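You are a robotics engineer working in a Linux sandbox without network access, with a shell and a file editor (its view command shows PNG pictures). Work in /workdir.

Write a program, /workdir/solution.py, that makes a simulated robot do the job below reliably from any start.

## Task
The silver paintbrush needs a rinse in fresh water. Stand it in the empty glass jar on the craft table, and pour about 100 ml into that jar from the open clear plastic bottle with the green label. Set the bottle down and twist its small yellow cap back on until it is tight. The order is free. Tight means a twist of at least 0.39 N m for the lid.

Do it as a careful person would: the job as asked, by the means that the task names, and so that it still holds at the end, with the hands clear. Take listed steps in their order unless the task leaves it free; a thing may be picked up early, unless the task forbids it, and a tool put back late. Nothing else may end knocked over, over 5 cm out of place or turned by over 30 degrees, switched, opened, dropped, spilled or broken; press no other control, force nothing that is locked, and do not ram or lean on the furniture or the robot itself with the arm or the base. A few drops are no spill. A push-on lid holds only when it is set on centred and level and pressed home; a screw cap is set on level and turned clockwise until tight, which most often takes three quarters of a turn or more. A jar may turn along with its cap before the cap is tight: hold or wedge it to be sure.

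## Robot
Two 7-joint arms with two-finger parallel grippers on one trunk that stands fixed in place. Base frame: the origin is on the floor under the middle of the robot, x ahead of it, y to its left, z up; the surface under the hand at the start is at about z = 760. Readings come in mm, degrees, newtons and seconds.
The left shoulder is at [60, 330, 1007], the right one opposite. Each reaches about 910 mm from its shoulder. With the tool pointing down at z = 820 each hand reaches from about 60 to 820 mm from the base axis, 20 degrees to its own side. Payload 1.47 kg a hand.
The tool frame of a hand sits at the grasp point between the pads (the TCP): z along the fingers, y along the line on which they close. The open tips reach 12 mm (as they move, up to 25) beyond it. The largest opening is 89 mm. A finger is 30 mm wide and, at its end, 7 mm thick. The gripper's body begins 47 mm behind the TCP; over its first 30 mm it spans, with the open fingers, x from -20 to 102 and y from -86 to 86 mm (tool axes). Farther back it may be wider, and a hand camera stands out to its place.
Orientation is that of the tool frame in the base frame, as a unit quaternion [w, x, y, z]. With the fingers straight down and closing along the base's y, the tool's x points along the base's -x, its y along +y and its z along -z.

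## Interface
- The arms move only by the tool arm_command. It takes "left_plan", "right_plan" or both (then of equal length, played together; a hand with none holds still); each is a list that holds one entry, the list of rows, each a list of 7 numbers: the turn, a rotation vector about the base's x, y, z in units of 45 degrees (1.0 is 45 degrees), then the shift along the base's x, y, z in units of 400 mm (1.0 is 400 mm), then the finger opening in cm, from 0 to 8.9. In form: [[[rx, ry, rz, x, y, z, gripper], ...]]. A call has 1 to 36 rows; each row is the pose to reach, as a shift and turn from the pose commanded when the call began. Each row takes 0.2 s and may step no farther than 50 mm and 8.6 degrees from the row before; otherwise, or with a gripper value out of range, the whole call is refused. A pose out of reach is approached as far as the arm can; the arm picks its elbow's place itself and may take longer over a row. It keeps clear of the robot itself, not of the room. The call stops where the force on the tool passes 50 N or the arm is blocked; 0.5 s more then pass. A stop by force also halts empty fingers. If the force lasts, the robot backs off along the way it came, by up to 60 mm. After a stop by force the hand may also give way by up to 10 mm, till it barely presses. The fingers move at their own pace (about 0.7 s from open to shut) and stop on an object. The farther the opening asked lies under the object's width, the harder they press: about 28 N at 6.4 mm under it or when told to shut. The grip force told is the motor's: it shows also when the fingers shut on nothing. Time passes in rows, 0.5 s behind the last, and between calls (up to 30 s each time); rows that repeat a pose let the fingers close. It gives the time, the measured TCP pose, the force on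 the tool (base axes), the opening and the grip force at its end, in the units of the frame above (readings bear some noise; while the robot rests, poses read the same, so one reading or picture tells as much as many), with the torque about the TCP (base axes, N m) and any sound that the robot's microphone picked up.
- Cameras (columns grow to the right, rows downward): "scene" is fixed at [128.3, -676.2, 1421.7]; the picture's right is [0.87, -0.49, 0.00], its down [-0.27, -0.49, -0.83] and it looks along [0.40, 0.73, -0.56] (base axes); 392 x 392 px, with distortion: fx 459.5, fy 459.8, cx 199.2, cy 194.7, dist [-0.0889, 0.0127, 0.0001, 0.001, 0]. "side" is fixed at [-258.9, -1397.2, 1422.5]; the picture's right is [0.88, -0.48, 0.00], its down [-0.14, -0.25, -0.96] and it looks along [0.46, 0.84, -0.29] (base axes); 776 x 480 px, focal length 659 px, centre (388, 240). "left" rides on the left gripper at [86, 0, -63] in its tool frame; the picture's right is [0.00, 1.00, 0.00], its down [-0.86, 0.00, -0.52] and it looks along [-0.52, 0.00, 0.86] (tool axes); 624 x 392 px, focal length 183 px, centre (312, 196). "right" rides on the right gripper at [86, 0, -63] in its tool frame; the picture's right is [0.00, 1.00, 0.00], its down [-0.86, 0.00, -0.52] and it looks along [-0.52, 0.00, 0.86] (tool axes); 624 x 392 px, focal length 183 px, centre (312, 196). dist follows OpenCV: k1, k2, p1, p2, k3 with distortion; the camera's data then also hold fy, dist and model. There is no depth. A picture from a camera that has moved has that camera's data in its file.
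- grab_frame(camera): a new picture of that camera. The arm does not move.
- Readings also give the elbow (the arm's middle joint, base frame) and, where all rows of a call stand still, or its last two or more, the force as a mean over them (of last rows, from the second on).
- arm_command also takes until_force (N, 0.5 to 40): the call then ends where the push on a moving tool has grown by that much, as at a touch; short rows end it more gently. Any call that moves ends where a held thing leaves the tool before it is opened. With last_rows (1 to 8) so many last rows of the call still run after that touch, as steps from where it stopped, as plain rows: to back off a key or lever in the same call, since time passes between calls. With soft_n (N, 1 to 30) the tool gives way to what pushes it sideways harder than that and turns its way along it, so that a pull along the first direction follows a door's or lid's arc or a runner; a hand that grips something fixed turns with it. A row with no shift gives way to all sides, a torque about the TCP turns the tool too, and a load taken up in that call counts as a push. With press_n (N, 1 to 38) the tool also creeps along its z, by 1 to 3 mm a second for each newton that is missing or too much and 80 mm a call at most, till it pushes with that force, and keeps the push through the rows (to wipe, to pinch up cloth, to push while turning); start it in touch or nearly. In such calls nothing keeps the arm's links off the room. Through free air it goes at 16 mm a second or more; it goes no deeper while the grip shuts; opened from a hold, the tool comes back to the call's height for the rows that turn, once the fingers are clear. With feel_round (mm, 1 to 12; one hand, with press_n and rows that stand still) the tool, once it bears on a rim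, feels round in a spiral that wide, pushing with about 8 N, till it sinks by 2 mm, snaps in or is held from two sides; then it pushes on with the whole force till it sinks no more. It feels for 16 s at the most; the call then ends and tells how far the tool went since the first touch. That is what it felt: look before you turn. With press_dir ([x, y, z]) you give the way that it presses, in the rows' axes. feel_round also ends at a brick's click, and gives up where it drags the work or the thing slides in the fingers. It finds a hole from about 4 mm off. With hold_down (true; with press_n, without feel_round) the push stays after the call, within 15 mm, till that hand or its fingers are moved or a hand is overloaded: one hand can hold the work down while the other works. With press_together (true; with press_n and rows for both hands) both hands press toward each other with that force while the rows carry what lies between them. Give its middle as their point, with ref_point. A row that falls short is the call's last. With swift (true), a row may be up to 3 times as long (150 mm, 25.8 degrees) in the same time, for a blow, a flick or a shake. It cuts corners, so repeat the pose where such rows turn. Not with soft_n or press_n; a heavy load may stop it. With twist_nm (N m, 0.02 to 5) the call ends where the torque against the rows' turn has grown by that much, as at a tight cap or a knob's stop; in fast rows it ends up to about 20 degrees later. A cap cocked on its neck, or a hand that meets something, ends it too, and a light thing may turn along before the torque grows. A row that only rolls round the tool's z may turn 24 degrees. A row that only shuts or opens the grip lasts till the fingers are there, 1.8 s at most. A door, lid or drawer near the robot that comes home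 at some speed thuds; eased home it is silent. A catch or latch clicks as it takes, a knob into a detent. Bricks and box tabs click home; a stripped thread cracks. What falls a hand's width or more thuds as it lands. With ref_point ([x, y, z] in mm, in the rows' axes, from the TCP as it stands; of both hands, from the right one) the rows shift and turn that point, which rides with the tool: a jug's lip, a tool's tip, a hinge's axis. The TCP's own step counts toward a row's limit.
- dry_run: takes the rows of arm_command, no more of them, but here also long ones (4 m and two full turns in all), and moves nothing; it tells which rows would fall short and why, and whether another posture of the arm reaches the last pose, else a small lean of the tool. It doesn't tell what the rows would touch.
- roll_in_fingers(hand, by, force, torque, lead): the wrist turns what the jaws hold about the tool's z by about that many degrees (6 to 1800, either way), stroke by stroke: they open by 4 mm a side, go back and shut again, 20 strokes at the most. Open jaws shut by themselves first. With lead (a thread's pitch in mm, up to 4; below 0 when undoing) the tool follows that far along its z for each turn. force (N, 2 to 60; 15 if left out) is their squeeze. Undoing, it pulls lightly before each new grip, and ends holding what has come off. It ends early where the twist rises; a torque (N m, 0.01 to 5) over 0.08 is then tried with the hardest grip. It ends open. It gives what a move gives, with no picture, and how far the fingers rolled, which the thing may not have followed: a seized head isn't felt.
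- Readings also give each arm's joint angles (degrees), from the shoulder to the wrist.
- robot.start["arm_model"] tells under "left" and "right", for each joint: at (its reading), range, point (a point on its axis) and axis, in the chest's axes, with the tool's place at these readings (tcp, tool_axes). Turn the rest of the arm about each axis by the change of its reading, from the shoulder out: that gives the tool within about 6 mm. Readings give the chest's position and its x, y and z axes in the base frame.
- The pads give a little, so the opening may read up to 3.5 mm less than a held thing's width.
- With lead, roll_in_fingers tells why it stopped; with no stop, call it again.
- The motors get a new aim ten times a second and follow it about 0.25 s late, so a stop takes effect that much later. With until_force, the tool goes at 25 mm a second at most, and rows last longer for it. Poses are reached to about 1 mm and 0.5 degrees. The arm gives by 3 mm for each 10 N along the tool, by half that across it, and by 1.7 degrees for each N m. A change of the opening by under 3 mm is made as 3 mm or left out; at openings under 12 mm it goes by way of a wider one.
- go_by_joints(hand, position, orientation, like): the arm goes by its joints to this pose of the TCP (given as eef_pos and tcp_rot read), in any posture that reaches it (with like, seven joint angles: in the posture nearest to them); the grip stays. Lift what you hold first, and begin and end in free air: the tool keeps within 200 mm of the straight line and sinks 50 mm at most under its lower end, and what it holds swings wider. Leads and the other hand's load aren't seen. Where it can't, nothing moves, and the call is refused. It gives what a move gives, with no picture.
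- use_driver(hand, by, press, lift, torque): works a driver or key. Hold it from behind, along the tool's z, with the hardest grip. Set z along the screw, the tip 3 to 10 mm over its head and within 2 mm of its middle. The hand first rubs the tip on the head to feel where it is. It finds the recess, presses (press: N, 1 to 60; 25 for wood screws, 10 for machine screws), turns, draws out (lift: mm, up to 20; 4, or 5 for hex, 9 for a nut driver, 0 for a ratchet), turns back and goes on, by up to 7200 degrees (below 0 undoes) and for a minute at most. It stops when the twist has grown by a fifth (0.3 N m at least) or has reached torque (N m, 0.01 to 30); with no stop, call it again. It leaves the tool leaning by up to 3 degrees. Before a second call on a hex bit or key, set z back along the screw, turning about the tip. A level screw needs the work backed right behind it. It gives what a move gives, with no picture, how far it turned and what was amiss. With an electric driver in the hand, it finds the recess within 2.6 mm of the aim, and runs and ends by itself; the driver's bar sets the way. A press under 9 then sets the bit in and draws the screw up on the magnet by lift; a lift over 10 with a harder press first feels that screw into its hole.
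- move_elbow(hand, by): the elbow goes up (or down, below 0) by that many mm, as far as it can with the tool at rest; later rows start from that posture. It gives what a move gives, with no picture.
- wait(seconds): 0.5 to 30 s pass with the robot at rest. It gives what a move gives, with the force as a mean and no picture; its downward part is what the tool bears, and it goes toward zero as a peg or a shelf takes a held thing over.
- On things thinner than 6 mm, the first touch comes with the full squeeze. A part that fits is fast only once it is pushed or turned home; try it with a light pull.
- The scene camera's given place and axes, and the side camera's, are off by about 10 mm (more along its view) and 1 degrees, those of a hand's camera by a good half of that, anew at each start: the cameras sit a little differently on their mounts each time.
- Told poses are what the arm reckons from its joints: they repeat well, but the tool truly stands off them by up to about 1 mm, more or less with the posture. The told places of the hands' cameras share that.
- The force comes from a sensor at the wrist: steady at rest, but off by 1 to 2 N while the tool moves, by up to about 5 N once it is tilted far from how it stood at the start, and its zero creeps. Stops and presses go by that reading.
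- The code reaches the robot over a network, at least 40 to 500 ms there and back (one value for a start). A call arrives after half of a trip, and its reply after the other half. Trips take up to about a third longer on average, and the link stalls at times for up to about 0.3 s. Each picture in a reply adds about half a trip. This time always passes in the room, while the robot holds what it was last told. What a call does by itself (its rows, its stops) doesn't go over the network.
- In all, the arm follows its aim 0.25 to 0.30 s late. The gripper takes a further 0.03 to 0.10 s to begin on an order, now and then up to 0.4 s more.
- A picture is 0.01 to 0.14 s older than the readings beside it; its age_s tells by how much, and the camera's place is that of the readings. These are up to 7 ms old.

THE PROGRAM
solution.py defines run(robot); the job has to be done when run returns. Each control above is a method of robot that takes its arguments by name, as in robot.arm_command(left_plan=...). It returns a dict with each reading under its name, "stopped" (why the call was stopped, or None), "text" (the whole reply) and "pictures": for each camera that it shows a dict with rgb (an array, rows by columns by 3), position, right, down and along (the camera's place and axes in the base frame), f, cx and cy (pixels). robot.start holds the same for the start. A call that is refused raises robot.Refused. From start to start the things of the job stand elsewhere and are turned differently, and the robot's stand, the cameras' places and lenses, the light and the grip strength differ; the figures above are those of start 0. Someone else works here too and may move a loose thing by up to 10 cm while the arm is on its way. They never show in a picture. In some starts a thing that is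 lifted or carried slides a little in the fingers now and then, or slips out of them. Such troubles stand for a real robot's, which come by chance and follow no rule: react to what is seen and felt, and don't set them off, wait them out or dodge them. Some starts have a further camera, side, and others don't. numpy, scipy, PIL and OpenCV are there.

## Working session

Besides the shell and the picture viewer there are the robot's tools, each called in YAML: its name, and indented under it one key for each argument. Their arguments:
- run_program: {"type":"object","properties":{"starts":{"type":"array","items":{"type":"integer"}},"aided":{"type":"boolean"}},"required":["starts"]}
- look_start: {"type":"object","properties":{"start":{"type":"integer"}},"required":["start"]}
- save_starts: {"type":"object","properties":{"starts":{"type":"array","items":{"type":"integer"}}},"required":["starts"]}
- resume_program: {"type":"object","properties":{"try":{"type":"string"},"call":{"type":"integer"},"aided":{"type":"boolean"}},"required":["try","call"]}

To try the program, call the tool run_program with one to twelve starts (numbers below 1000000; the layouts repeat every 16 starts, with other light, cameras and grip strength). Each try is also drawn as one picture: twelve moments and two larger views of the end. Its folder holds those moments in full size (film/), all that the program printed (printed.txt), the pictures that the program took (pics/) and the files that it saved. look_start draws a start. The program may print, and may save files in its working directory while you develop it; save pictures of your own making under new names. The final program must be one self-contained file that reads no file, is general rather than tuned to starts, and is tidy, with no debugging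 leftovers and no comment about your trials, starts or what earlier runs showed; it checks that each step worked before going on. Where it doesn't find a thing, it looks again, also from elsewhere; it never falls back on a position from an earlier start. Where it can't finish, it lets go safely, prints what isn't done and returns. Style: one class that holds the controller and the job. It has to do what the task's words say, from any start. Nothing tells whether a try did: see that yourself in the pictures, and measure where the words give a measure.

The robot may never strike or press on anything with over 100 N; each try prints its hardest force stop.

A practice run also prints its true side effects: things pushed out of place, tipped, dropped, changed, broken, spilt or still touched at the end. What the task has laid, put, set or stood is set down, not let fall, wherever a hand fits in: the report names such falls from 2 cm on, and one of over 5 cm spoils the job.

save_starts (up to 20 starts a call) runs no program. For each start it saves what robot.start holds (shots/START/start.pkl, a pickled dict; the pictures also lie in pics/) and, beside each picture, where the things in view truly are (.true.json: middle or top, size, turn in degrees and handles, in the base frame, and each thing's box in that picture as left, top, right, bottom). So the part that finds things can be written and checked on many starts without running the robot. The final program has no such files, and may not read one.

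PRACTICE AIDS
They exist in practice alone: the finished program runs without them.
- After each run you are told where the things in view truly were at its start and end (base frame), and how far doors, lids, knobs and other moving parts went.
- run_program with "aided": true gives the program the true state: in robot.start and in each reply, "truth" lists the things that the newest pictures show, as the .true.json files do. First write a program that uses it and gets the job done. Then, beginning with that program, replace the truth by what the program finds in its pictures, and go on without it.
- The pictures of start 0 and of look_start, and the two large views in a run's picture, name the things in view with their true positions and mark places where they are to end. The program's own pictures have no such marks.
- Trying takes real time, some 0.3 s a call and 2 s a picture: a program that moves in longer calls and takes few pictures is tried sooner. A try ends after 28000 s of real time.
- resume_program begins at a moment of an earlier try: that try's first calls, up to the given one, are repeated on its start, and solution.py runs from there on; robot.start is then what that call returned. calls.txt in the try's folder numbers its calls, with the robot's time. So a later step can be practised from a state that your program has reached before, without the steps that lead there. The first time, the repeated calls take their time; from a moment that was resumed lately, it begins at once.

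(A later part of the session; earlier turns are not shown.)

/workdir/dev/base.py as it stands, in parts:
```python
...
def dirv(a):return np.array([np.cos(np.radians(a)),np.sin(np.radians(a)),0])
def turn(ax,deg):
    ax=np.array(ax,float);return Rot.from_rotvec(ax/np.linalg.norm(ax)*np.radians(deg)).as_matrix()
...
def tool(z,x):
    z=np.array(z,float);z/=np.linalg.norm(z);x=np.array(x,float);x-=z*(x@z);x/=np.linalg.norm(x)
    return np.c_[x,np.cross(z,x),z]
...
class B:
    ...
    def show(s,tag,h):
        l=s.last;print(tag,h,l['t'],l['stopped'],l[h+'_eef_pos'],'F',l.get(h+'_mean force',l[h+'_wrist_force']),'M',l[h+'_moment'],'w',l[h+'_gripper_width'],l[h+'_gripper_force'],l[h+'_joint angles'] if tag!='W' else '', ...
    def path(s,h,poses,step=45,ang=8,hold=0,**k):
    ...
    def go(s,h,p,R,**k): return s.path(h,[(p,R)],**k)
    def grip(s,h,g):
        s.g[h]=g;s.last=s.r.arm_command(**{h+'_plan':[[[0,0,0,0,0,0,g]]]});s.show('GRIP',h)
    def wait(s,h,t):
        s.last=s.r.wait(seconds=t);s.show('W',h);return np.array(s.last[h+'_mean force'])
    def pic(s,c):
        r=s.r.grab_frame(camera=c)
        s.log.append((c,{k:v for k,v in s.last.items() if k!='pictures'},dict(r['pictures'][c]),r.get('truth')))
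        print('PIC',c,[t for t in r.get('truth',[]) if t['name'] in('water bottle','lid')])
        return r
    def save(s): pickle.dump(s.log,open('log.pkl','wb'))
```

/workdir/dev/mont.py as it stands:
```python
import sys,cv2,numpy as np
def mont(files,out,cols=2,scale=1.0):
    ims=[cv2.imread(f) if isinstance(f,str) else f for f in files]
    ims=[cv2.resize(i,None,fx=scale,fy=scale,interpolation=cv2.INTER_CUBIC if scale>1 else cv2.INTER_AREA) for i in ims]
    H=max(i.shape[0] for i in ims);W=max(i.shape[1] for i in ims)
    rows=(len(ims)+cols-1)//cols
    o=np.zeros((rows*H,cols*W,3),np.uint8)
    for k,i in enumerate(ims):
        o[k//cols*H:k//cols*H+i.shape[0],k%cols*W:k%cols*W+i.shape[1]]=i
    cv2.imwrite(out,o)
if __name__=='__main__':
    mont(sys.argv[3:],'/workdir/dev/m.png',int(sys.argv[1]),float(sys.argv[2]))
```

View /workdir/runs/003_start0/film.png

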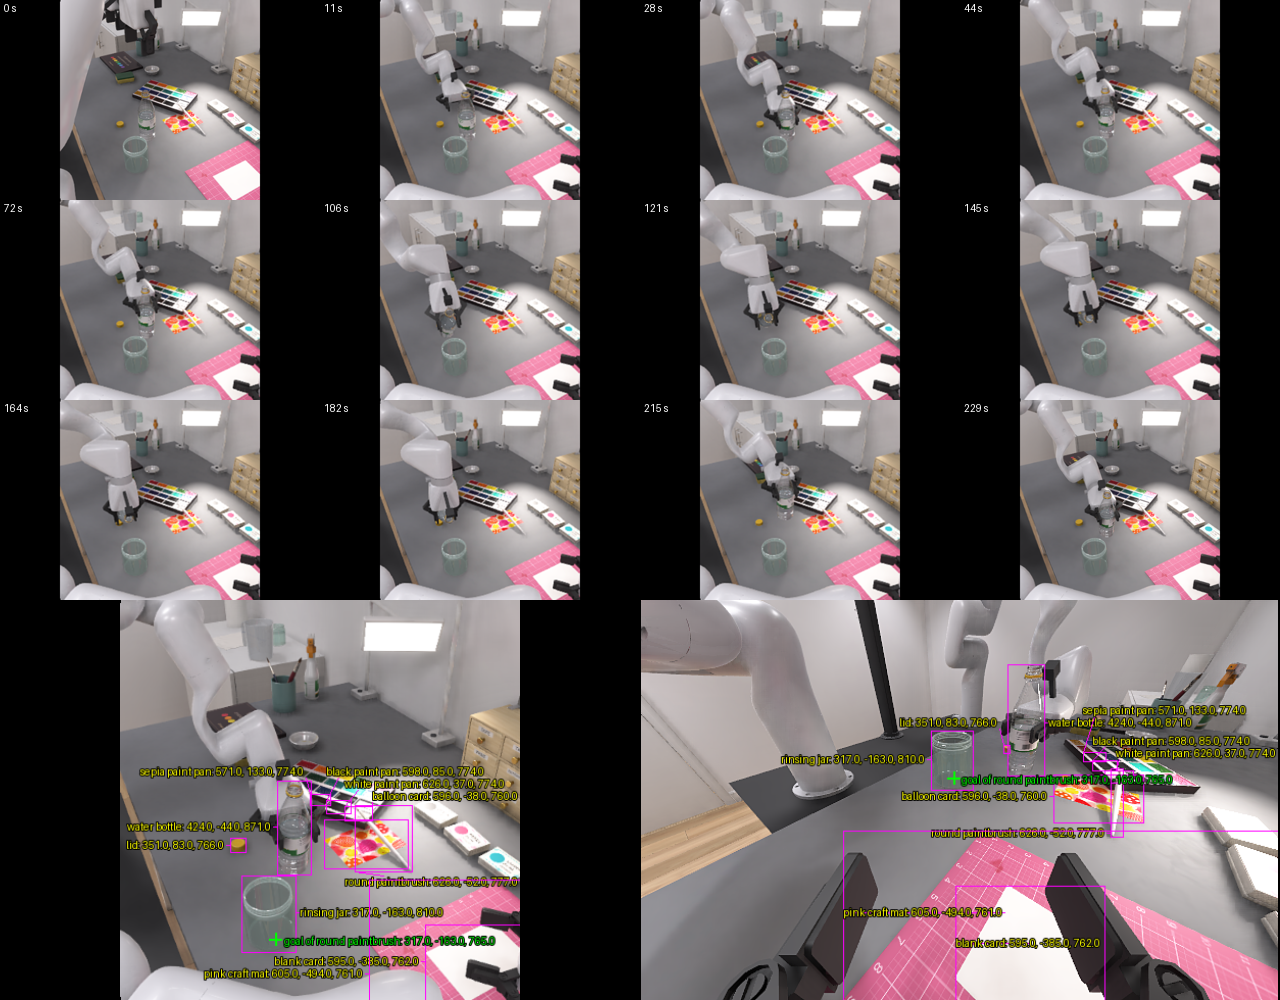

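```bash
cd /workdir; cat > dev/rect.py <<'EOF'
import numpy as np,cv2,pickle
def proj(c,P):
    d=np.asarray(P,float)-c['position'];z=d@c['along']
    return np.stack([c['cx']+c['f']*(d@c['right'])/z,c['cy']+c['f']*(d@c['down'])/z],-1)
def plane(c,o,u,v,ur,vr,s):
    U,V=np.meshgrid(np.arange(ur[0],ur[1],1/s),np.arange(vr[0],vr[1],1/s))
    m=proj(c,np.asarray(o)+U[...,None]*np.asarray(u)+V[...,None]*np.asarray(v)).astype(np.float32)-0.5
    return cv2.remap(np.ascontiguousarray(c['rgb'][...,::-1]),m[...,0],m[...,1],cv2.INTER_CUBIC)
def sideview(c,base,half=50,top=230,s=4):
    d=np.asarray(base)-c['position'];d[2]=0;d/=np.linalg.norm(d)
    im=plane(c,base,np.cross(d,[0,0,1]),[0,0,-1],(-half,half),(-top,20),s)
    for z in range(0,top,10):
        y=int((top-z)*s);cv2.line(im,(0,y),(15,y),(0,0,255),1);cv2.putText(im,str(z),(16,y+4),0,0.35,(0,0,255))
    for x in range(-half,half,10):cv2.line(im,(int((x+half)*s),0),(int((x+half)*s),12),(0,0,255),1)
    return im
EOF
cd dev; python3 -c "
from rect import *
L=pickle.load(open('../runs/003_start0/log.pkl','rb'))
L2=pickle.load(open('../runs/002_start0/log.pkl','rb'))
B=np.array([421,-47,760.]);J=np.array([324,-156,760.])
cv2.imwrite('m.png',np.hstack([sideview(L[0][2],B),sideview(L[1][2],B),sideview(L2[5][2],B),sideview(L[1][2],J,60)]))
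"
```

```text
(no output)
```

View /workdir/dev/m.png

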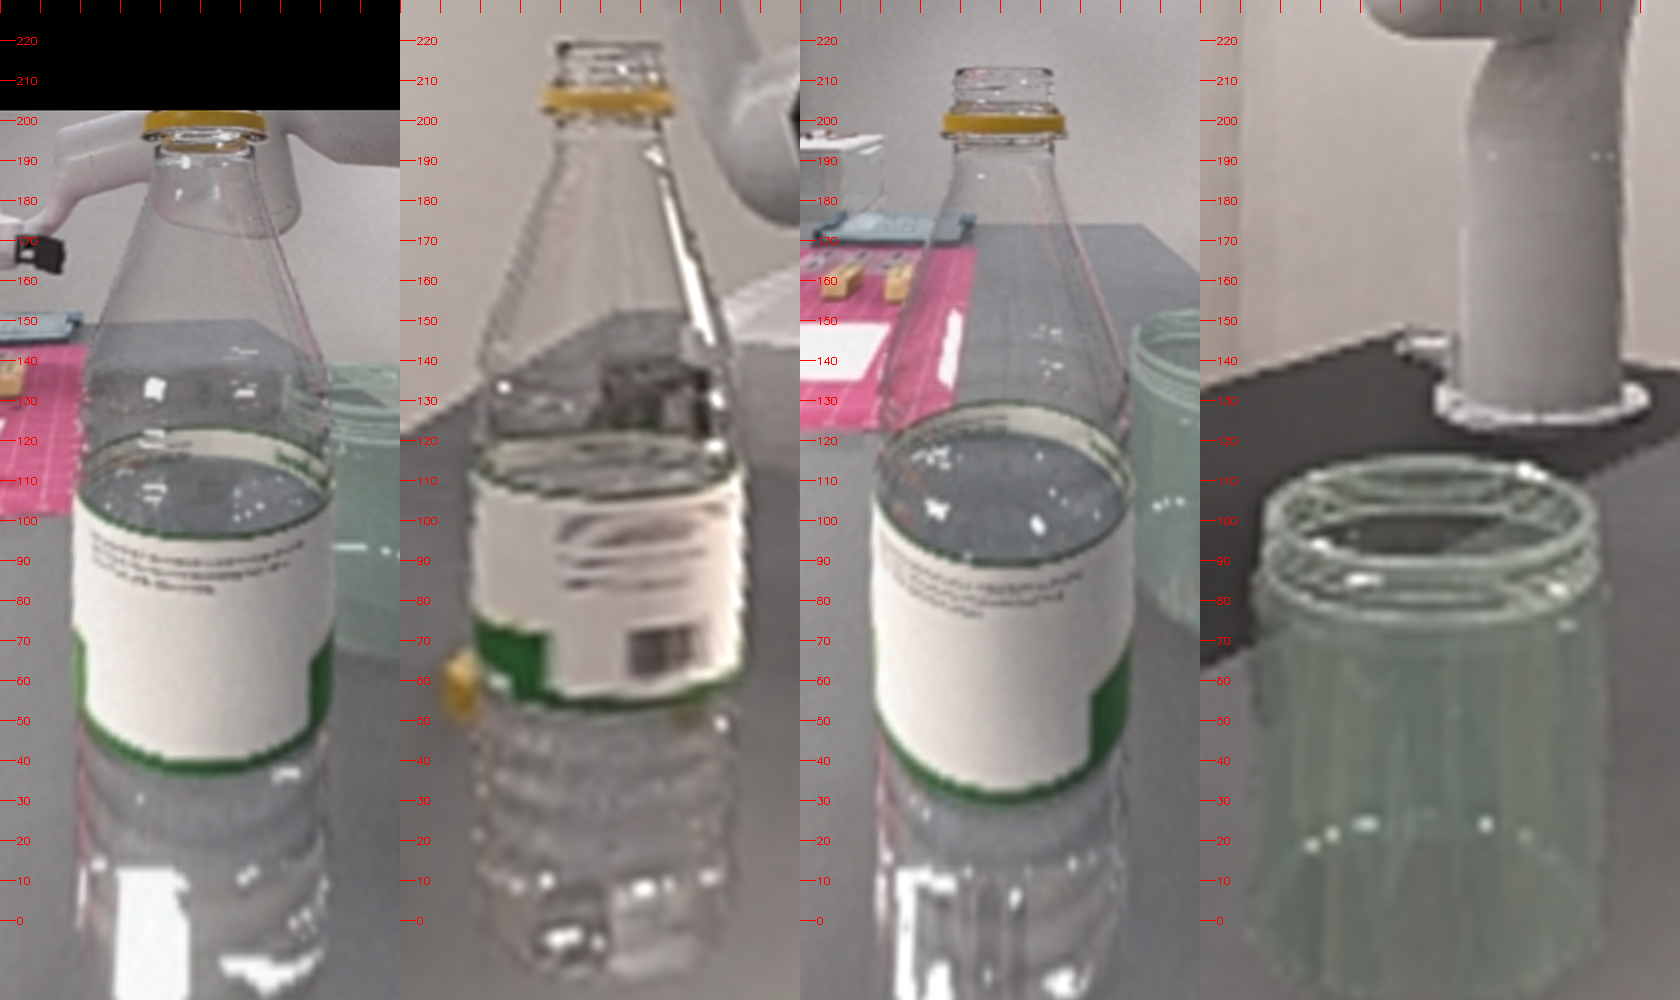

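```bash
cd /workdir; cat dev/base.py > solution.py; cat >> solution.py <<'EOF'
def lip_h(th,back=12):
    hs=np.arange(0,214.);r=np.interp(hs,[0,130,187,194,195,202,203,213],[32,32,13,13,16,16,13,13])
    t=np.radians(th);a=hs-213;bb=r-12
    x=-back+a*np.sin(t)+bb*np.cos(t);z=a*np.cos(t)-bb*np.sin(t)
    return np.max(np.interp(x,[-90,-50],[40,112])-z)
def run(robot):
    b=B(robot);h='left'
    Bo=np.array([421,-47,760.]);J=np.array([324,-156,760.])
    b.go('right',[400,-450,1100],D)
    b.go('right',[480,-340,880],tool([-0.7,0.8,-0.1],Z))
    az=-100;d=dirv(az);R=tool(d-0.12*Z,Z);G=Bo+Z*85+d*6
    b.go(h,G-d*110+Z*200,R);b.go(h,G-d*110,R)
    b.go(h,G,R,step=25);b.grip(h,0)
    b.go(h,G+Z*60,R,step=20);b.wait(h,1)
    for v in ([0,0,10],[0,0,-10],[10,0,0],[0,0,1]):
        print('WIGGLE',v)
        for i in range(4):
            b.path(h,[(G+Z*60+v,R),(G+Z*60,R)],hold=5)
    lip=R.T@(Bo+Z*213+d*12-G)
    def P(th):
        RR=turn(np.cross(Z,d),th)@R
        L=J-d*12+Z*lip_h(th)
        return L-RR@lip,RR
    b.go(h,G+Z*130,R,step=20)
    b.go(h,*P(0),step=20)
    b.path(h,[P(t) for t in range(5,65,5)],step=20);b.wait(h,1);b.pic('right')
    for th in (65,70,73,76,78,80,82,84,86):
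        print('TH',th,lip_h(th));b.go(h,*P(th),ang=3)
        for t in (0.5,0.5,0.5,1,1,2):b.wait(h,t)
        if th>=76:b.pic('right')
    b.path(h,[P(t) for t in range(80,55,-5)],step=20);b.wait(h,1)
    b.path(h,[P(t) for t in range(55,-5,-5)],step=20)
    b.go(h,G+Z*130,R,step=20);b.go(h,G+Z*60,R,step=20);b.wait(h,1)
    for i in range(6):
        b.path(h,[(G+Z*70,R),(G+Z*60,R)],hold=5)
    b.go(h,G+Z*15,R,step=20)
    b.go(h,G-Z*10,R,step=3,until_force=4);b.wait(h,1)
    b.pic('right');b.pic('left')
    b.save()
EOF
```

```text
(no output)
```

run_program:
  starts: [0]
  aided: true

```text
start 0: the program ran to its end; ended at 186 s after 115 calls; force stops 0; side effects: water bottle is still touched; picture: runs/004_start0/film.png
truly, at the start (base frame, mm): round paintbrush middle [626.0, -52.0, 777.0], turned 90.0 degrees; rinse jar top [324.0, -156.0, 765.0], turned -31.0 degrees; water bottle middle [421.0, -47.0, 866.0], turned -77.0 degrees; rinsing jar middle [324.0, -156.0, 810.0], turned -31.0 degrees; lid middle [350.0, 70.0, 766.0], turned -90.0 degrees
truly, at the end (base frame, mm): round paintbrush middle [626.0, -52.0, 777.0], turned 90.0 degrees; rinse jar top [324.0, -156.0, 765.0], turned -31.0 degrees; water bottle middle [421.0, -48.0, 867.0], turned -80.0 degrees; rinsing jar middle [324.0, -156.0, 810.0], turned -31.0 degrees; lid middle [350.0, 70.0, 766.0], turned -90.0 degrees; blank card middle [595.0, -385.0, 762.0], turned -92.0 degrees; balloon card middle [596.0, -38.0, 760.0], turned -90.0 degrees; happy birthday stamp middle [525.0, -520.0, 774.0], turned -86.0 degrees; pink craft mat middle [605.0, -494.0, 761.0], turned -90.0 degrees; white paint pan middle [626.0, 37.0, 774.0], turned -60.0 degrees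; black paint pan middle [598.0, 85.0, 774.0], turned -60.0 degrees; thank you stamp middle [585.0, -525.0, 774.0], turned -96.0 degrees; sepia paint pan middle [571.0, 133.0, 774.0], turned -60.0 degrees; rust paint pan middle [544.0, 180.0, 774.0], turned -60.0 degrees; purple paint pan middle [662.0, 58.0, 774.0], turned -60.0 degrees; indigo paint pan middle [635.0, 106.0, 774.0], turned -60.0 degrees
.2, 974.3] F [-0.3, -0.3, -2.6] M [0.0, 0.0, 0.04] w 59.5 26.7 [29.1, 11.2, -8.0, 130.7, 95.6, 78.8, -141.5] 
GO left 165.8 None [420.6, -52.9, 904.0] F [-0.2, 0.0, -3.2] M [-0.06, 0.03, 0.02] w 59.5 25.8 [28.0, 21.7, -7.0, 129.2, 98.0, 80.7, -150.4] 
W left 167.4 None [419.6, -52.6, 904.8] F [-0.22, -0.15, -3.0] M [-0.08, 0.03, -0.02] w 59.5 26.6  
GO left 169.5 None [419.7, -52.7, 904.5] F [0.03, -0.23, -3.17] M [-0.06, 0.02, -0.02] w 59.5 27.0 [27.9, 21.5, -6.9, 129.4, 97.9, 80.6, -150.4] 
GO left 171.6 None [420.0, -52.7, 904.5] F [-0.51, -0.1, -2.83] M [-0.01, 0.01, 0.05] w 59.5 26.8 [27.8, 21.5, -6.8, 129.3, 97.9, 80.5, -150.4] 
GO left 173.7 None [419.4, -52.6, 904.5] F [-0.36, -0.21, -2.76] M [-0.01, 0.01, 0.05] w 59.5 26.0 [27.7, 21.5, -6.7, 129.4, 97.9, 80.5, -150.5] 
GO left 175.8 None [419.6, -52.6, 904.5] F [-0.38, -0.12, -2.91] M [-0.02, 0.01, 0.05] w 59.5 26.2 [27.5, 21.5, -6.5, 129.4, 97.8, 80.4, -150.4] 
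GO left 177.9 None [419.9, -52.6, 904.4] F [-0.24, -0.09, -2.77] M [0.04, 0.0, 0.03] w 59.5 26.8 [27.4, 21.5, -6.4, 129.3, 97.8, 80.4, -150.4] 
GO left 180.0 None [420.1, -52.6, 904.6] F [-0.42, 0.05, -3.35] M [-0.07, 0.02, 0.05] w 59.5 26.3 [27.3, 21.5, -6.3, 129.3, 97.8, 80.4, -150.4] 
GO left 181.3 None [420.4, -52.1, 859.5] F [0.4, -0.1, -2.9] M [-0.02, 0.02, -0.05] w 59.5 26.2 [28.4, 28.9, -7.7, 127.3, 99.4, 82.3, -155.5] 
GO left 183.5 stopped in row 7 (left hand): the force on the tool changed by as much as was asked; the commanded pose now lies on the row's line, as far along as the tool got [420.6, -52.9, 845.4] F [-0.7, -0.2, -0.9] M [0.05, 0.02, 0.06] w 59.5 26.9 [28.1, 31.2, -7.3, 126.4, 99.7, 82.4, -156.9] ["stopped in row 7 (left hand): the force on the tool changed by as much as was asked; the commanded pose now lies on the row's line, as far along as the tool got"]
W left 185.1 None [420.5, -52.9, 845.4] F [-0.56, -0.33, -0.45] M [0.03, -0.01, 0.07] w 59.5 26.2  
PIC right [{'name': 'water bottle', 'centre': [421.0, -48.0, 867.0], 'size': [64.0, 64.0, 213.0], 'yaw': -80.0, 'tilt': 1, 'foot_top_z': [760.0, 974.0]}, {'name': 'lid', 'centre': [350.0, 70.0, 766.0], 'size': [32.0, 32.0, 13.0], 'yaw': -90.0, 'tilt': 0, 'foot_top_z': [760.0, 773.0]}]
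PIC left [{'name': 'water bottle', 'centre': [421.0, -48.0, 867.0], 'size': [64.0, 64.0, 213.0], 'yaw': -80.0, 'tilt': 1, 'foot_top_z': [760.0, 974.0]}, {'name': 'lid', 'centre': [350.0, 70.0, 766.0], 'size': [32.0, 32.0, 13.0], 'yaw': -90.0, 'tilt': 0, 'foot_top_z': [760.0, 773.0]}]
```

```bash
cd /workdir; python3 - <<'EOF'
import re
o=''
for l in open('runs/004_start0/printed.txt'):
    if l.startswith(('TH','WIG')): o+='\n'+l.strip()[:22]+': '
    elif l.startswith('PIC'): o+=' tilt'+re.search(r"'tilt': (\d+)",l).group(1)
    else:
        m=re.search(r'F \[([^\]]*)\]',l);o+=' %s%s'%('g' if l[0]=='G' else '',m.group(1).split(',')[2].strip())
print(o)
EOF
cd dev; python3 -c "
from rect import *
from mont import mont
L=pickle.load(open('../runs/004_start0/log.pkl','rb'))
mont([np.ascontiguousarray(l[2]['rgb'][40:260,200:460,::-1]) for l in L[1:8]],'m.png',4,2)
"
```

```text
 g-0.2 g-0.3 g0.2 g0.0 g-0.2 g-0.03 g-3.8 -3.68
WIGGLE [0, 0, 10]:  g-3.57 g-3.6 g-3.46 g-3.3
WIGGLE [0, 0, -10]:  g-3.25 g-3.43 g-3.75 g-3.23
WIGGLE [10, 0, 0]:  g-3.45 g-3.28 g-3.15 g-3.42
WIGGLE [0, 0, 1]:  g-3.45 g-3.57 g-3.43 g-3.47 g-3.3 g-3.3 g-3.5 -3.3 tilt59
TH 65 148.143845491501:  g-3.2 -3.09 -3.09 -3.12 -3.1 -3.12 -3.12
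TH 70 132.743516505988:  g-3.1 -3.1 -3.11 -3.12 -3.09 -3.09 -3.05
TH 73 129.772606269154:  g-3.0 -3.14 -3.13 -3.12 -3.13 -3.15 -3.16
TH 76 127.175218272884:  g-3.2 -3.06 -3.07 -3.08 -3.08 -3.12 -3.09 tilt75
TH 78 125.859304036868:  g-3.4 -3.45 -3.49 -3.47 -3.46 -3.44 -3.43 tilt77
TH 80 124.024586945075:  g-3.0 -3.2 -3.18 -3.2 -3.2 -3.22 -3.23 tilt79
TH 82 122.709180637397:  g-2.9 -2.98 -2.98 -2.96 -2.99 -2.99 -2.98 tilt81
TH 84 120.968763035252:  g-2.9 -3.0 -3.0 -3.04 -3.02 -2.99 -2.99 tilt83
TH 86 119.638566253575:  g-2.9 -2.82 -2.76 -2.66 -2.58 -2.55 -2.51 tilt85 g-3.0 -2.99 g-2.8 g-2.6 g-3.2 -3.0 g-3.17 g-2.83 g-2.76 g-2.91 g-2.77 g-3.35 g-2.9 g-0.9 -0.45 tilt1 tilt1
```

View /workdir/dev/m.png

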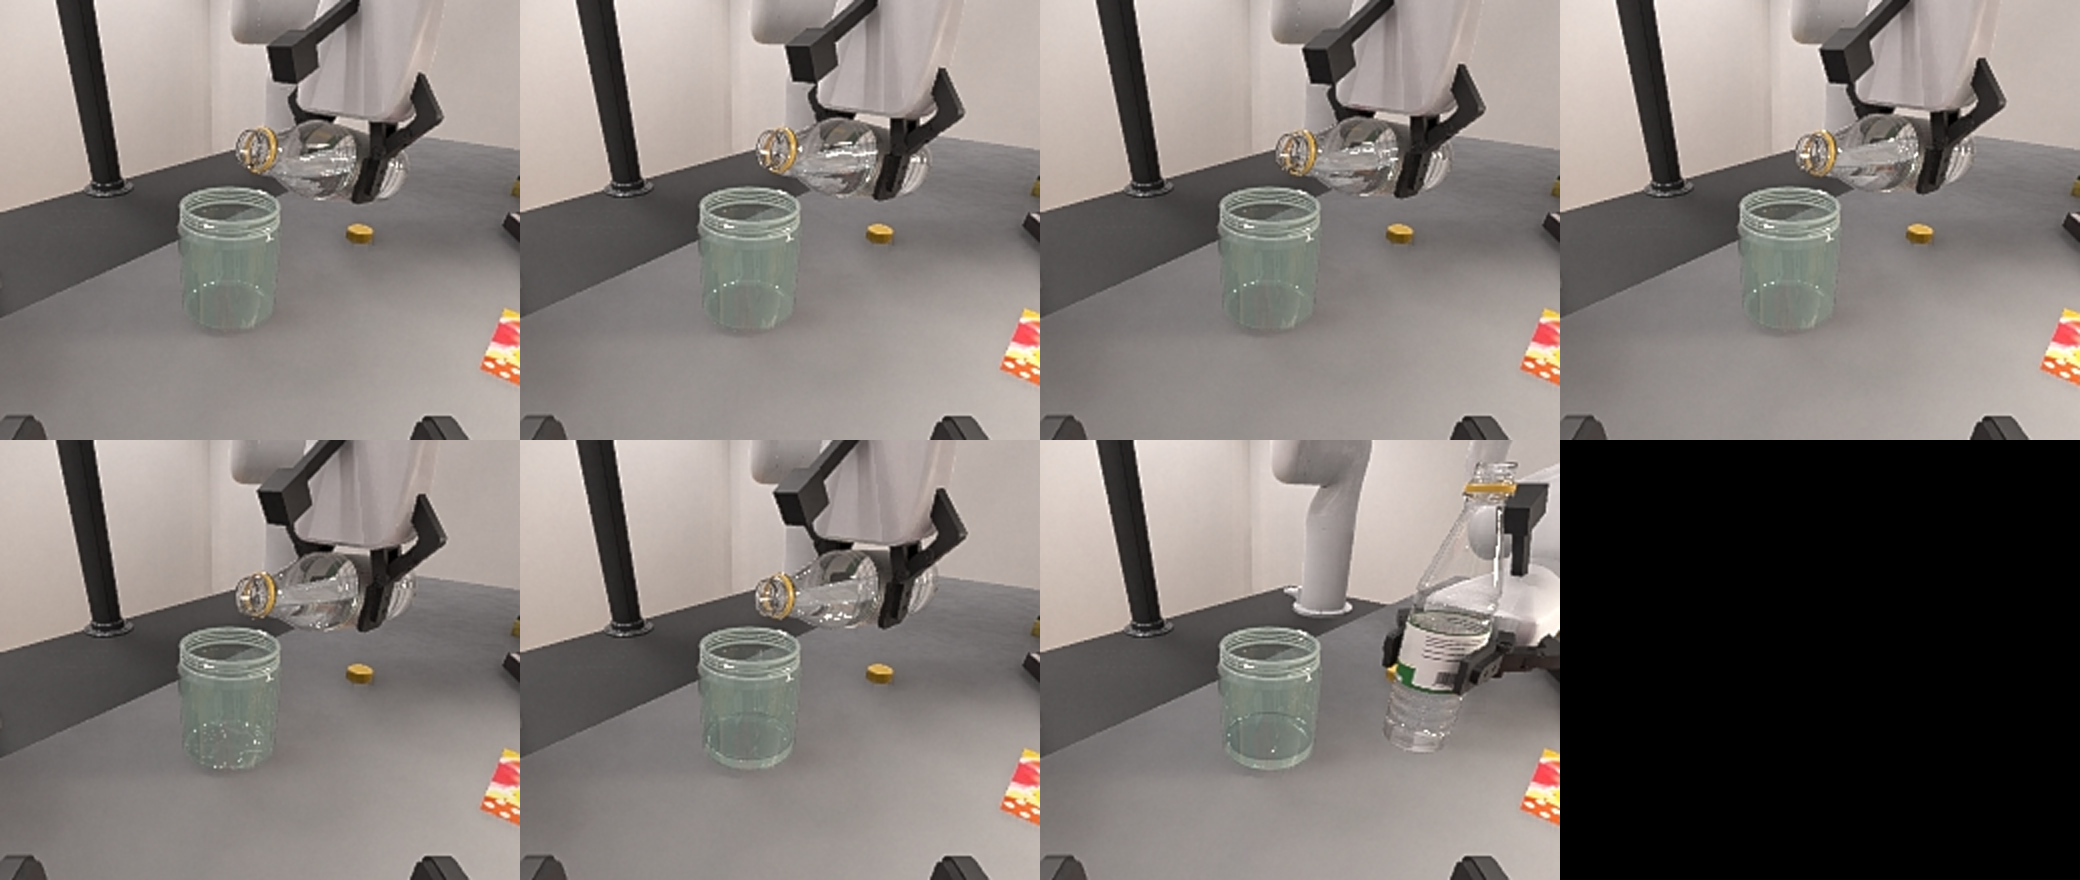

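```bash
cd /workdir; cat dev/base.py > solution.py; cat >> solution.py <<'EOF'
def run(robot):
    b=B(robot);h='left';c='right'
    Bo=np.array([421,-47,760.]);C=np.array([350,70,760.])
    b.go(h,[400,380,1150],D)
    T=np.array([420,-300,760.])
    b.go(c,T+Z*250,D);b.go(c,T+Z*35,D)
    for g in (8.9,6,4.4,3.0,1.2,0):
        b.grip(c,g);b.go(c,T+Z*5,D,step=2,until_force=3);b.go(c,T+Z*32,D)
    b.go(c,T+Z*330,D);b.grip(c,5.0)
    R=turn(Z,-30)@D
    b.go(c,C+Z*330,R);b.go(c,C+Z*60,R);b.pic(c);b.go(c,C+Z*26,R,step=10);b.pic(c)
    b.grip(c,0);b.pic(c);b.go(c,C+Z*60,R);b.go(c,C+Z*330,R);b.pic(c)
    b.go(c,[400,-250,1090],D)
    az=-100;d=dirv(az);R=tool(d-0.12*Z,Z);G=Bo+Z*85+d*6
    b.go(h,G-d*110+Z*200,R);b.go(h,G-d*110,R)
    b.go(h,G,R,step=25);b.grip(h,0)
    b.go(c,Bo+Z*300,D);b.pic(c);b.go(c,Bo+Z*246,D);b.pic(c);b.pic(h)
    b.go(c,Bo+Z*220,D,step=1.5,until_force=4);print(b.last['text']);b.pic(c)
    r=robot.roll_in_fingers(hand=c,by=720,force=20,torque=0.5,lead=3);print(r['text']);b.last=r
    b.pic(c)
    b.save()
EOF
```

```text
(no output)
```

run_program:
  starts: [0]
  aided: true

```text
start 0: the program ran to its end; ended at 82 s after 47 calls; force stops 0; side effects: water bottle is still touched; picture: runs/005_start0/film.png
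truly, at the start (base frame, mm): round paintbrush middle [626.0, -52.0, 777.0], turned 90.0 degrees; rinse jar top [324.0, -156.0, 765.0], turned -31.0 degrees; water bottle middle [421.0, -47.0, 866.0], turned -77.0 degrees; rinsing jar middle [324.0, -156.0, 810.0], turned -31.0 degrees; lid middle [350.0, 70.0, 766.0], turned -90.0 degrees
truly, at the end (base frame, mm): round paintbrush middle [626.0, -52.0, 777.0], turned 90.0 degrees; rinse jar top [324.0, -156.0, 765.0], turned -31.0 degrees; water bottle middle [421.0, -45.0, 867.0], turned -83.0 degrees; rinsing jar middle [324.0, -156.0, 810.0], turned -31.0 degrees; lid middle [421.0, -45.0, 970.0], turned 34.0 degrees; balloon card middle [596.0, -38.0, 760.0], turned -90.0 degrees; white paint pan middle [626.0, 37.0, 774.0], turned -60.0 degrees; black paint pan middle [598.0, 85.0, 774.0], turned -60.0 degrees; sepia paint pan middle [571.0, 133.0, 774.0], turned -60.0 degrees; rust paint pan middle [544.0, 180.0, 774.0], turned -60.0 degrees; purple paint pan middle [662.0, 58.0, 774.0], turned -60.0 degrees; indigo paint pan middle [635.0, 106.0, 774.0], turned -60.0 degrees; navy paint pan middle [608.0, 153.0, 774.0], turned -60.0 degrees; watercolour box middle [623.0, 162.0, 770.0], turned -60.0 degrees; ochre paint pan middle [517.0, 228.0, 773.0], turned -60.0 degrees; violet paint pan middle [581.0, 201.0, 774.0], turned -60.0 degrees
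 by as much as was asked; the commanded pose now lies on the row's line, as far along as the tool got"]
t: 63.7
left_eef_pos: [420.0, -52.6, 844.6]
left_tcp_rot: [-0.508, -0.481, 0.573, -0.427]
left_wrist_force: [-0.3, 0.0, 0.2]
left_moment: [0.08, 0.04, 0.07]
left_gripper_width: 60.1
left_gripper_force: 27.7
left_joint angles: [38.2, 32.6, -18.1, 126.6, 102.8, 87.6, -156.3]
left_elbow: [227.0, 219.0, 1227.0]
right_eef_pos: [420.7, -47.2, 990.7]
right_tcp_rot: [-0.002, 0.003, 1.0, 0.001]
right_wrist_force: [-0.3, -0.1, 0.4]
right_moment: [-0.14, -0.05, -0.01]
right_gripper_width: 31.2
right_gripper_force: 28.2
right_joint angles: [77.6, -3.8, -38.6, 116.3, -2.4, 66.7, -139.7]
right_elbow: [97.1, -316.0, 1302.1]
right joints allow a turn about the tool's z of: [310.0, -30.0]
chest position: [0.1, 0.0, 1007.1]
chest axes: [[1.0, 0.0, 0.0], [0.0, 1.0, 0.0], [0.0, 0.0, 1.0]]
stopped in row 13 (right hand): the force on the tool changed by as much as was asked; the commanded pose now lies on the row's line, as far along as the tool got
PIC right [{'name': 'water bottle', 'centre': [421.0, -47.0, 867.0], 'size': [64.0, 64.0, 213.0], 'yaw': -77.0, 'tilt': 0, 'foot_top_z': [760.0, 973.0]}, {'name': 'lid', 'centre': [421.0, -47.0, 973.0], 'size': [32.0, 32.0, 13.0], 'yaw': -57.0, 'tilt': 0, 'foot_top_z': [966.0, 980.0]}]
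t: 81.2
left_eef_pos: [420.2, -52.5, 844.7]
left_tcp_rot: [-0.508, -0.48, 0.573, -0.427]
left_wrist_force: [0.6, -0.1, 0.0]
left_mean force: [0.38, -0.41, 0.28]
left_moment: [-0.03, 0.04, -0.01]
left_gripper_width: 59.1
left_gripper_force: 25.7
left_joint angles: [38.2, 32.6, -18.1, 126.6, 102.8, 87.6, -156.4]
left_elbow: [227.0, 219.0, 1227.0]
right_eef_pos: [420.7, -46.3, 988.2]
right_tcp_rot: [-0.002, 0.965, -0.261, -0.002]
right_wrist_force: [0.2, -0.1, 0.1]
right_mean force: [0.26, 0.21, 0.1]
right_moment: [0.03, 0.03, 0.0]
right_gripper_width: 47.6
right_gripper_force: 0.2
right_joint angles: [56.5, -2.9, -18.1, 116.5, -0.6, 66.3, 69.0]
right_elbow: [93.0, -310.0, 1302.1]
chest position: [0.1, 0.0, 1007.1]
chest axes: [[1.0, 0.0, 0.0], [0.0, 1.0, 0.0], [0.0, 0.0, 1.0]]
fingers rolled: 239.0
strokes: 3
stopped: the twist at the wrist rose to the torque asked for
PIC right [{'name': 'water bottle', 'centre': [421.0, -45.0, 867.0], 'size': [64.0, 64.0, 213.0], 'yaw': -83.0, 'tilt': 0, 'foot_top_z': [760.0, 973.0]}, {'name': 'lid', 'centre': [421.0, -45.0, 970.0], 'size': [32.0, 32.0, 13.0], 'yaw': 34.0, 'tilt': 0, 'foot_top_z': [964.0, 977.0]}]
```

```bash
cd /workdir; sed -i "s/l\['stopped'\],l\[h/(l['stopped'] or '')[:70],l[h/; s/('left','right','t:','chest')/('left','right','t:','chest','stopped in')/" dev/base.py
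sed -E 's/\["stopped.*//; s/stopped in row ([0-9]+)[^[]*/STOP\1 /' runs/005_start0/printed.txt | cut -c1-175 | head -56
cd dev; python3 -c "
from rect import *
from mont import mont
L=pickle.load(open('../runs/005_start0/log.pkl','rb'))
mont([np.ascontiguousarray(l[2]['rgb'][110:392,162:462,::-1]) for l in L if l[0]=='right'],'m.png',4,1.7)
"
```

```text
GO left 2.1 None [400.4, 380.1, 1149.8] F [-0.1, -0.5, 0.0] M [0.06, -0.01, 0.01] w 88.8 0.1 [30.1, -27.5, -27.0, 109.3, -12.0, 95.5, -175.5] 
GO right 4.1 None [419.6, -299.9, 1009.5] F [-0.1, 0.8, 0.0] M [-0.12, -0.03, 0.0] w 88.8 0.0 [63.3, -35.6, -46.9, 130.6, -25.9, 77.1, -151.2] 
GO right 5.8 None [419.8, -300.4, 795.3] F [0.4, -0.4, 0.1] M [0.06, 0.04, 0.0] w 88.8 0.2 [89.9, -10.5, -87.7, 150.3, -20.3, 32.0, -160.4] 
GRIP right 6.7 None [419.9, -300.2, 795.0] F [-0.05, 0.26, 0.0] M [-0.06, 0.0, 0.0] w 88.8 0.1 [89.6, -10.4, -87.5, 150.5, -20.4, 31.6, -160.3] 
GO right 9.9 STOP13 [420.5, -300.1, 772.7] F [-0.1, 0.4, 0.1] M [-0.06, -0.01, 0.01] w 88.8 0.1 [106.2, -15.7, -106.0, 149.9, -32.1, 29.5, -151.9] 
GO right 10.8 None [419.3, -299.2, 791.9] F [0.1, 0.0, 0.1] M [0.01, 0.02, 0.0] w 88.8 0.0 [92.7, -15.2, -91.4, 150.1, -29.2, 32.8, -153.8] 
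GRIP right 12.2 None [419.9, -300.0, 791.4] F [-0.02, 0.07, -0.06] M [-0.02, -0.01, -0.01] w 60.1 0.1 [93.2, -15.2, -92.0, 149.9, -29.2, 32.9, -153.9] 
GO right 14.4 STOP8 [419.7, -299.8, 781.6] F [0.3, 0.2, 0.9] M [-0.05, 0.08, -0.01] w 60.1 0.1 [100.1, -15.2, -99.4, 150.0, -30.4, 31.0, -153.0] 
GO right 15.3 None [420.0, -300.4, 791.9] F [0.0, -0.1, -0.5] M [0.01, 0.0, 0.0] w 60.1 0.1 [93.0, -15.1, -91.8, 150.0, -29.0, 32.9, -154.0] 
GRIP right 16.4 None [420.2, -300.3, 791.9] F [0.01, -0.04, -0.61] M [0.0, 0.0, 0.0] w 43.9 0.1 [93.7, -15.5, -92.6, 149.6, -28.8, 33.5, -154.3] 
GO right 18.2 STOP6 [420.5, -300.5, 784.1] F [0.1, 0.0, 0.4] M [0.0, 0.01, 0.01] w 43.9 0.1 [98.8, -15.4, -98.1, 149.6, -29.7, 32.0, -153.8] 
GO right 19.1 None [418.9, -299.6, 791.8] F [-0.2, 0.1, -0.1] M [-0.01, -0.04, 0.0] w 43.9 0.1 [91.8, -15.1, -90.8, 150.5, -28.7, 32.2, -153.9] 
GRIP right 20.2 None [419.0, -299.7, 791.8] F [-0.19, 0.07, -0.11] M [-0.02, -0.05, 0.01] w 30.0 0.0 [91.8, -15.1, -90.9, 150.4, -28.7, 32.3, -153.9] 
GO right 22.0 STOP6 [419.0, -299.9, 785.4] F [-0.2, 0.2, 0.8] M [-0.04, -0.01, 0.0] w 30.0 0.1 [96.4, -14.7, -95.7, 150.5, -29.0, 31.0, -153.7] 
GO right 22.9 None [420.3, -299.6, 792.1] F [-0.1, -0.1, -0.2] M [0.01, -0.02, 0.01] w 30.0 0.1 [93.2, -14.8, -91.9, 149.9, -28.7, 32.8, -154.1] 
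GRIP right 24.1 None [420.3, -299.4, 792.2] F [-0.09, -0.04, -0.19] M [0.01, -0.02, 0.0] w 12.0 0.0 [93.3, -14.9, -91.9, 149.9, -28.6, 32.8, -154.1] 
GO right 25.8 STOP6 [420.1, -300.2, 785.5] F [-0.6, 0.2, 1.0] M [-0.03, 0.01, 0.0] w 12.0 0.0 [97.6, -14.7, -96.6, 150.0, -29.2, 31.6, -153.9] 
GO right 26.7 None [420.1, -300.0, 791.3] F [0.1, 0.4, 0.0] M [-0.05, 0.01, -0.01] w 12.0 0.0 [93.2, -14.8, -92.0, 150.0, -28.7, 32.6, -154.2] 
GRIP right 27.8 None [420.0, -299.9, 792.4] F [0.05, 0.28, -0.08] M [-0.02, 0.0, 0.0] w 0.0 22.7 [92.6, -14.9, -91.3, 150.0, -28.6, 32.9, -154.2] 
GO right 29.6 STOP6 [420.2, -299.5, 784.6] F [0.1, 0.0, 0.5] M [-0.01, 0.03, 0.0] w 0.0 23.4 [98.3, -14.7, -97.3, 150.0, -29.3, 31.4, -153.8] 
GO right 30.5 None [420.0, -299.8, 792.0] F [0.0, 0.3, -0.2] M [-0.03, -0.01, 0.0] w 0.0 23.5 [93.1, -15.4, -92.2, 149.9, -28.3, 32.8, -154.9] 
GO right 32.6 None [419.7, -300.0, 1089.8] F [0.4, 0.2, -0.5] M [-0.04, 0.07, 0.0] w 0.0 22.3 [65.6, -35.4, -43.5, 117.7, -23.2, 89.5, -151.9] 
GRIP right 33.9 None [419.7, -300.1, 1090.0] F [0.04, 0.14, 0.16] M [-0.01, 0.0, 0.01] w 50.4 0.1 [65.7, -35.3, -43.7, 117.5, -23.1, 89.6, -151.9] 
GO right 36.5 None [350.5, 70.1, 1090.4] F [0.2, -0.4, -0.1] M [0.07, 0.02, 0.01] w 50.4 0.1 [73.5, 3.6, -20.4, 92.7, 1.4, 83.9, -96.8] 
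GO right 38.4 None [350.3, 70.0, 820.0] F [-0.1, 0.2, 0.5] M [-0.03, -0.01, -0.01] w 50.4 0.1 [74.8, 17.8, -21.5, 121.9, 10.2, 41.9, -103.3] 
PIC right [{'name': 'water bottle', 'centre': [421.0, -47.0, 866.0], 'size': [64.0, 64.0, 213.0], 'yaw': -77.0, 'tilt': 0, 'foot_top_z': [760.0, 973.0]}, {'name': 'lid', 'cent
GO right 40.1 None [350.0, 70.1, 786.1] F [-0.1, 0.5, 0.0] M [-0.07, -0.01, -0.01] w 50.4 0.0 [73.2, 21.9, -19.5, 122.7, 12.6, 37.1, -104.9] 
PIC right [{'name': 'water bottle', 'centre': [421.0, -47.0, 866.0], 'size': [64.0, 64.0, 213.0], 'yaw': -77.0, 'tilt': 0, 'foot_top_z': [760.0, 973.0]}, {'name': 'lid', 'cent
GRIP right 42.2 None [350.2, 69.7, 785.8] F [0.03, 0.45, 0.06] M [-0.06, 0.01, -0.01] w 31.6 28.0 [73.2, 21.9, -19.5, 122.8, 12.6, 37.0, -105.0] 
PIC right [{'name': 'water bottle', 'centre': [421.0, -47.0, 866.0], 'size': [64.0, 64.0, 213.0], 'yaw': -77.0, 'tilt': 0, 'foot_top_z': [760.0, 973.0]}, {'name': 'lid', 'cent
GO right 43.3 None [349.8, 69.7, 819.8] F [0.0, 0.3, -0.5] M [-0.03, 0.01, 0.01] w 31.6 27.6 [73.8, 17.5, -20.4, 122.2, 9.6, 41.6, -102.9] 
GO right 45.4 None [350.3, 69.4, 1089.7] F [-0.1, -0.1, -0.2] M [0.0, 0.0, 0.01] w 31.2 27.2 [71.4, 3.3, -18.3, 93.1, 1.4, 83.7, -96.8] 
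PIC right [{'name': 'water bottle', 'centre': [421.0, -47.0, 866.0], 'size': [64.0, 64.0, 213.0], 'yaw': -77.0, 'tilt': 0, 'foot_top_z': [760.0, 973.0]}, {'name': 'lid', 'cent
GO right 48.1 None [399.5, -250.4, 1089.8] F [-0.5, 0.4, -0.3] M [-0.04, -0.06, -0.01] w 31.2 27.5 [67.1, -34.6, -38.6, 119.6, -20.4, 89.0, -145.5] 
GO left 51.6 None [439.6, 56.1, 1044.4] F [0.4, 0.3, -0.4] M [-0.05, 0.04, -0.06] w 88.8 0.1 [32.6, 2.0, -28.4, 130.5, 81.7, 90.1, -132.7] 
GO left 53.2 None [439.8, 55.3, 844.3] F [0.1, 0.2, 0.0] M [0.0, 0.01, -0.02] w 88.8 0.1 [29.0, 33.5, -25.2, 127.3, 90.2, 97.1, -158.9] 
GO left 54.9 None [419.8, -52.6, 844.9] F [-0.4, 0.2, -0.3] M [-0.05, 0.02, 0.06] w 88.8 0.0 [38.4, 32.4, -18.2, 126.7, 102.7, 87.4, -156.3] 
GRIP left 56.8 None [419.9, -52.8, 844.6] F [-0.44, 0.01, -0.18] M [-0.05, 0.01, 0.06] w 60.1 27.5 [38.3, 32.6, -18.1, 126.6, 102.8, 87.6, -156.5] 
GO right 58.5 None [421.1, -46.4, 1059.9] F [-0.2, -0.4, -0.1] M [0.05, -0.04, 0.01] w 31.2 27.4 [79.1, -5.2, -39.2, 106.1, -3.0, 77.9, -139.0] 
PIC right [{'name': 'water bottle', 'centre': [420.0, -48.0, 866.0], 'size': [64.0, 64.0, 213.0], 'yaw': -77.0, 'tilt': 0, 'foot_top_z': [760.0, 973.0]}, {'name': 'lid', 'cent
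GO right 59.9 None [420.7, -47.6, 1006.2] F [0.1, -0.1, 0.0] M [0.01, 0.02, 0.01] w 31.2 27.6 [77.9, -4.5, -38.7, 114.4, -2.7, 69.2, -139.5] 
PIC right [{'name': 'water bottle', 'centre': [420.0, -48.0, 866.0], 'size': [64.0, 64.0, 213.0], 'yaw': -77.0, 'tilt': 0, 'foot_top_z': [760.0, 973.0]}, {'name': 'lid', 'cent
PIC left [{'name': 'water bottle', 'centre': [420.0, -48.0, 866.0], 'size': [64.0, 64.0, 213.0], 'yaw': -77.0, 'tilt': 0, 'foot_top_z': [760.0, 973.0]}, {'name': 'lid', 'centr
GO right 63.7 STOP13 [420.7, -47.2, 990.7] F [-0.3, -0.1, 0.4] M [-0.14, -0.05, -0.01] w 31.2 28.2 [77.6, -3.8, -38.6, 116.3, -2.4, 66.7, -139.7] 
t: 63.7
left_eef_pos: [420.0, -52.6, 844.6]
left_tcp_rot: [-0.508, -0.481, 0.573, -0.427]
left_wrist_force: [-0.3, 0.0, 0.2]
left_moment: [0.08, 0.04, 0.07]
left_gripper_width: 60.1
left_gripper_force: 27.7
left_joint angles: [38.2, 32.6, -18.1, 126.6, 102.8, 87.6, -156.3]
left_elbow: [227.0, 219.0, 1227.0]
right_eef_pos: [420.7, -47.2, 990.7]
right_tcp_rot: [-0.002, 0.003, 1.0, 0.001]
right_wrist_force: [-0.3, -0.1, 0.4]
```

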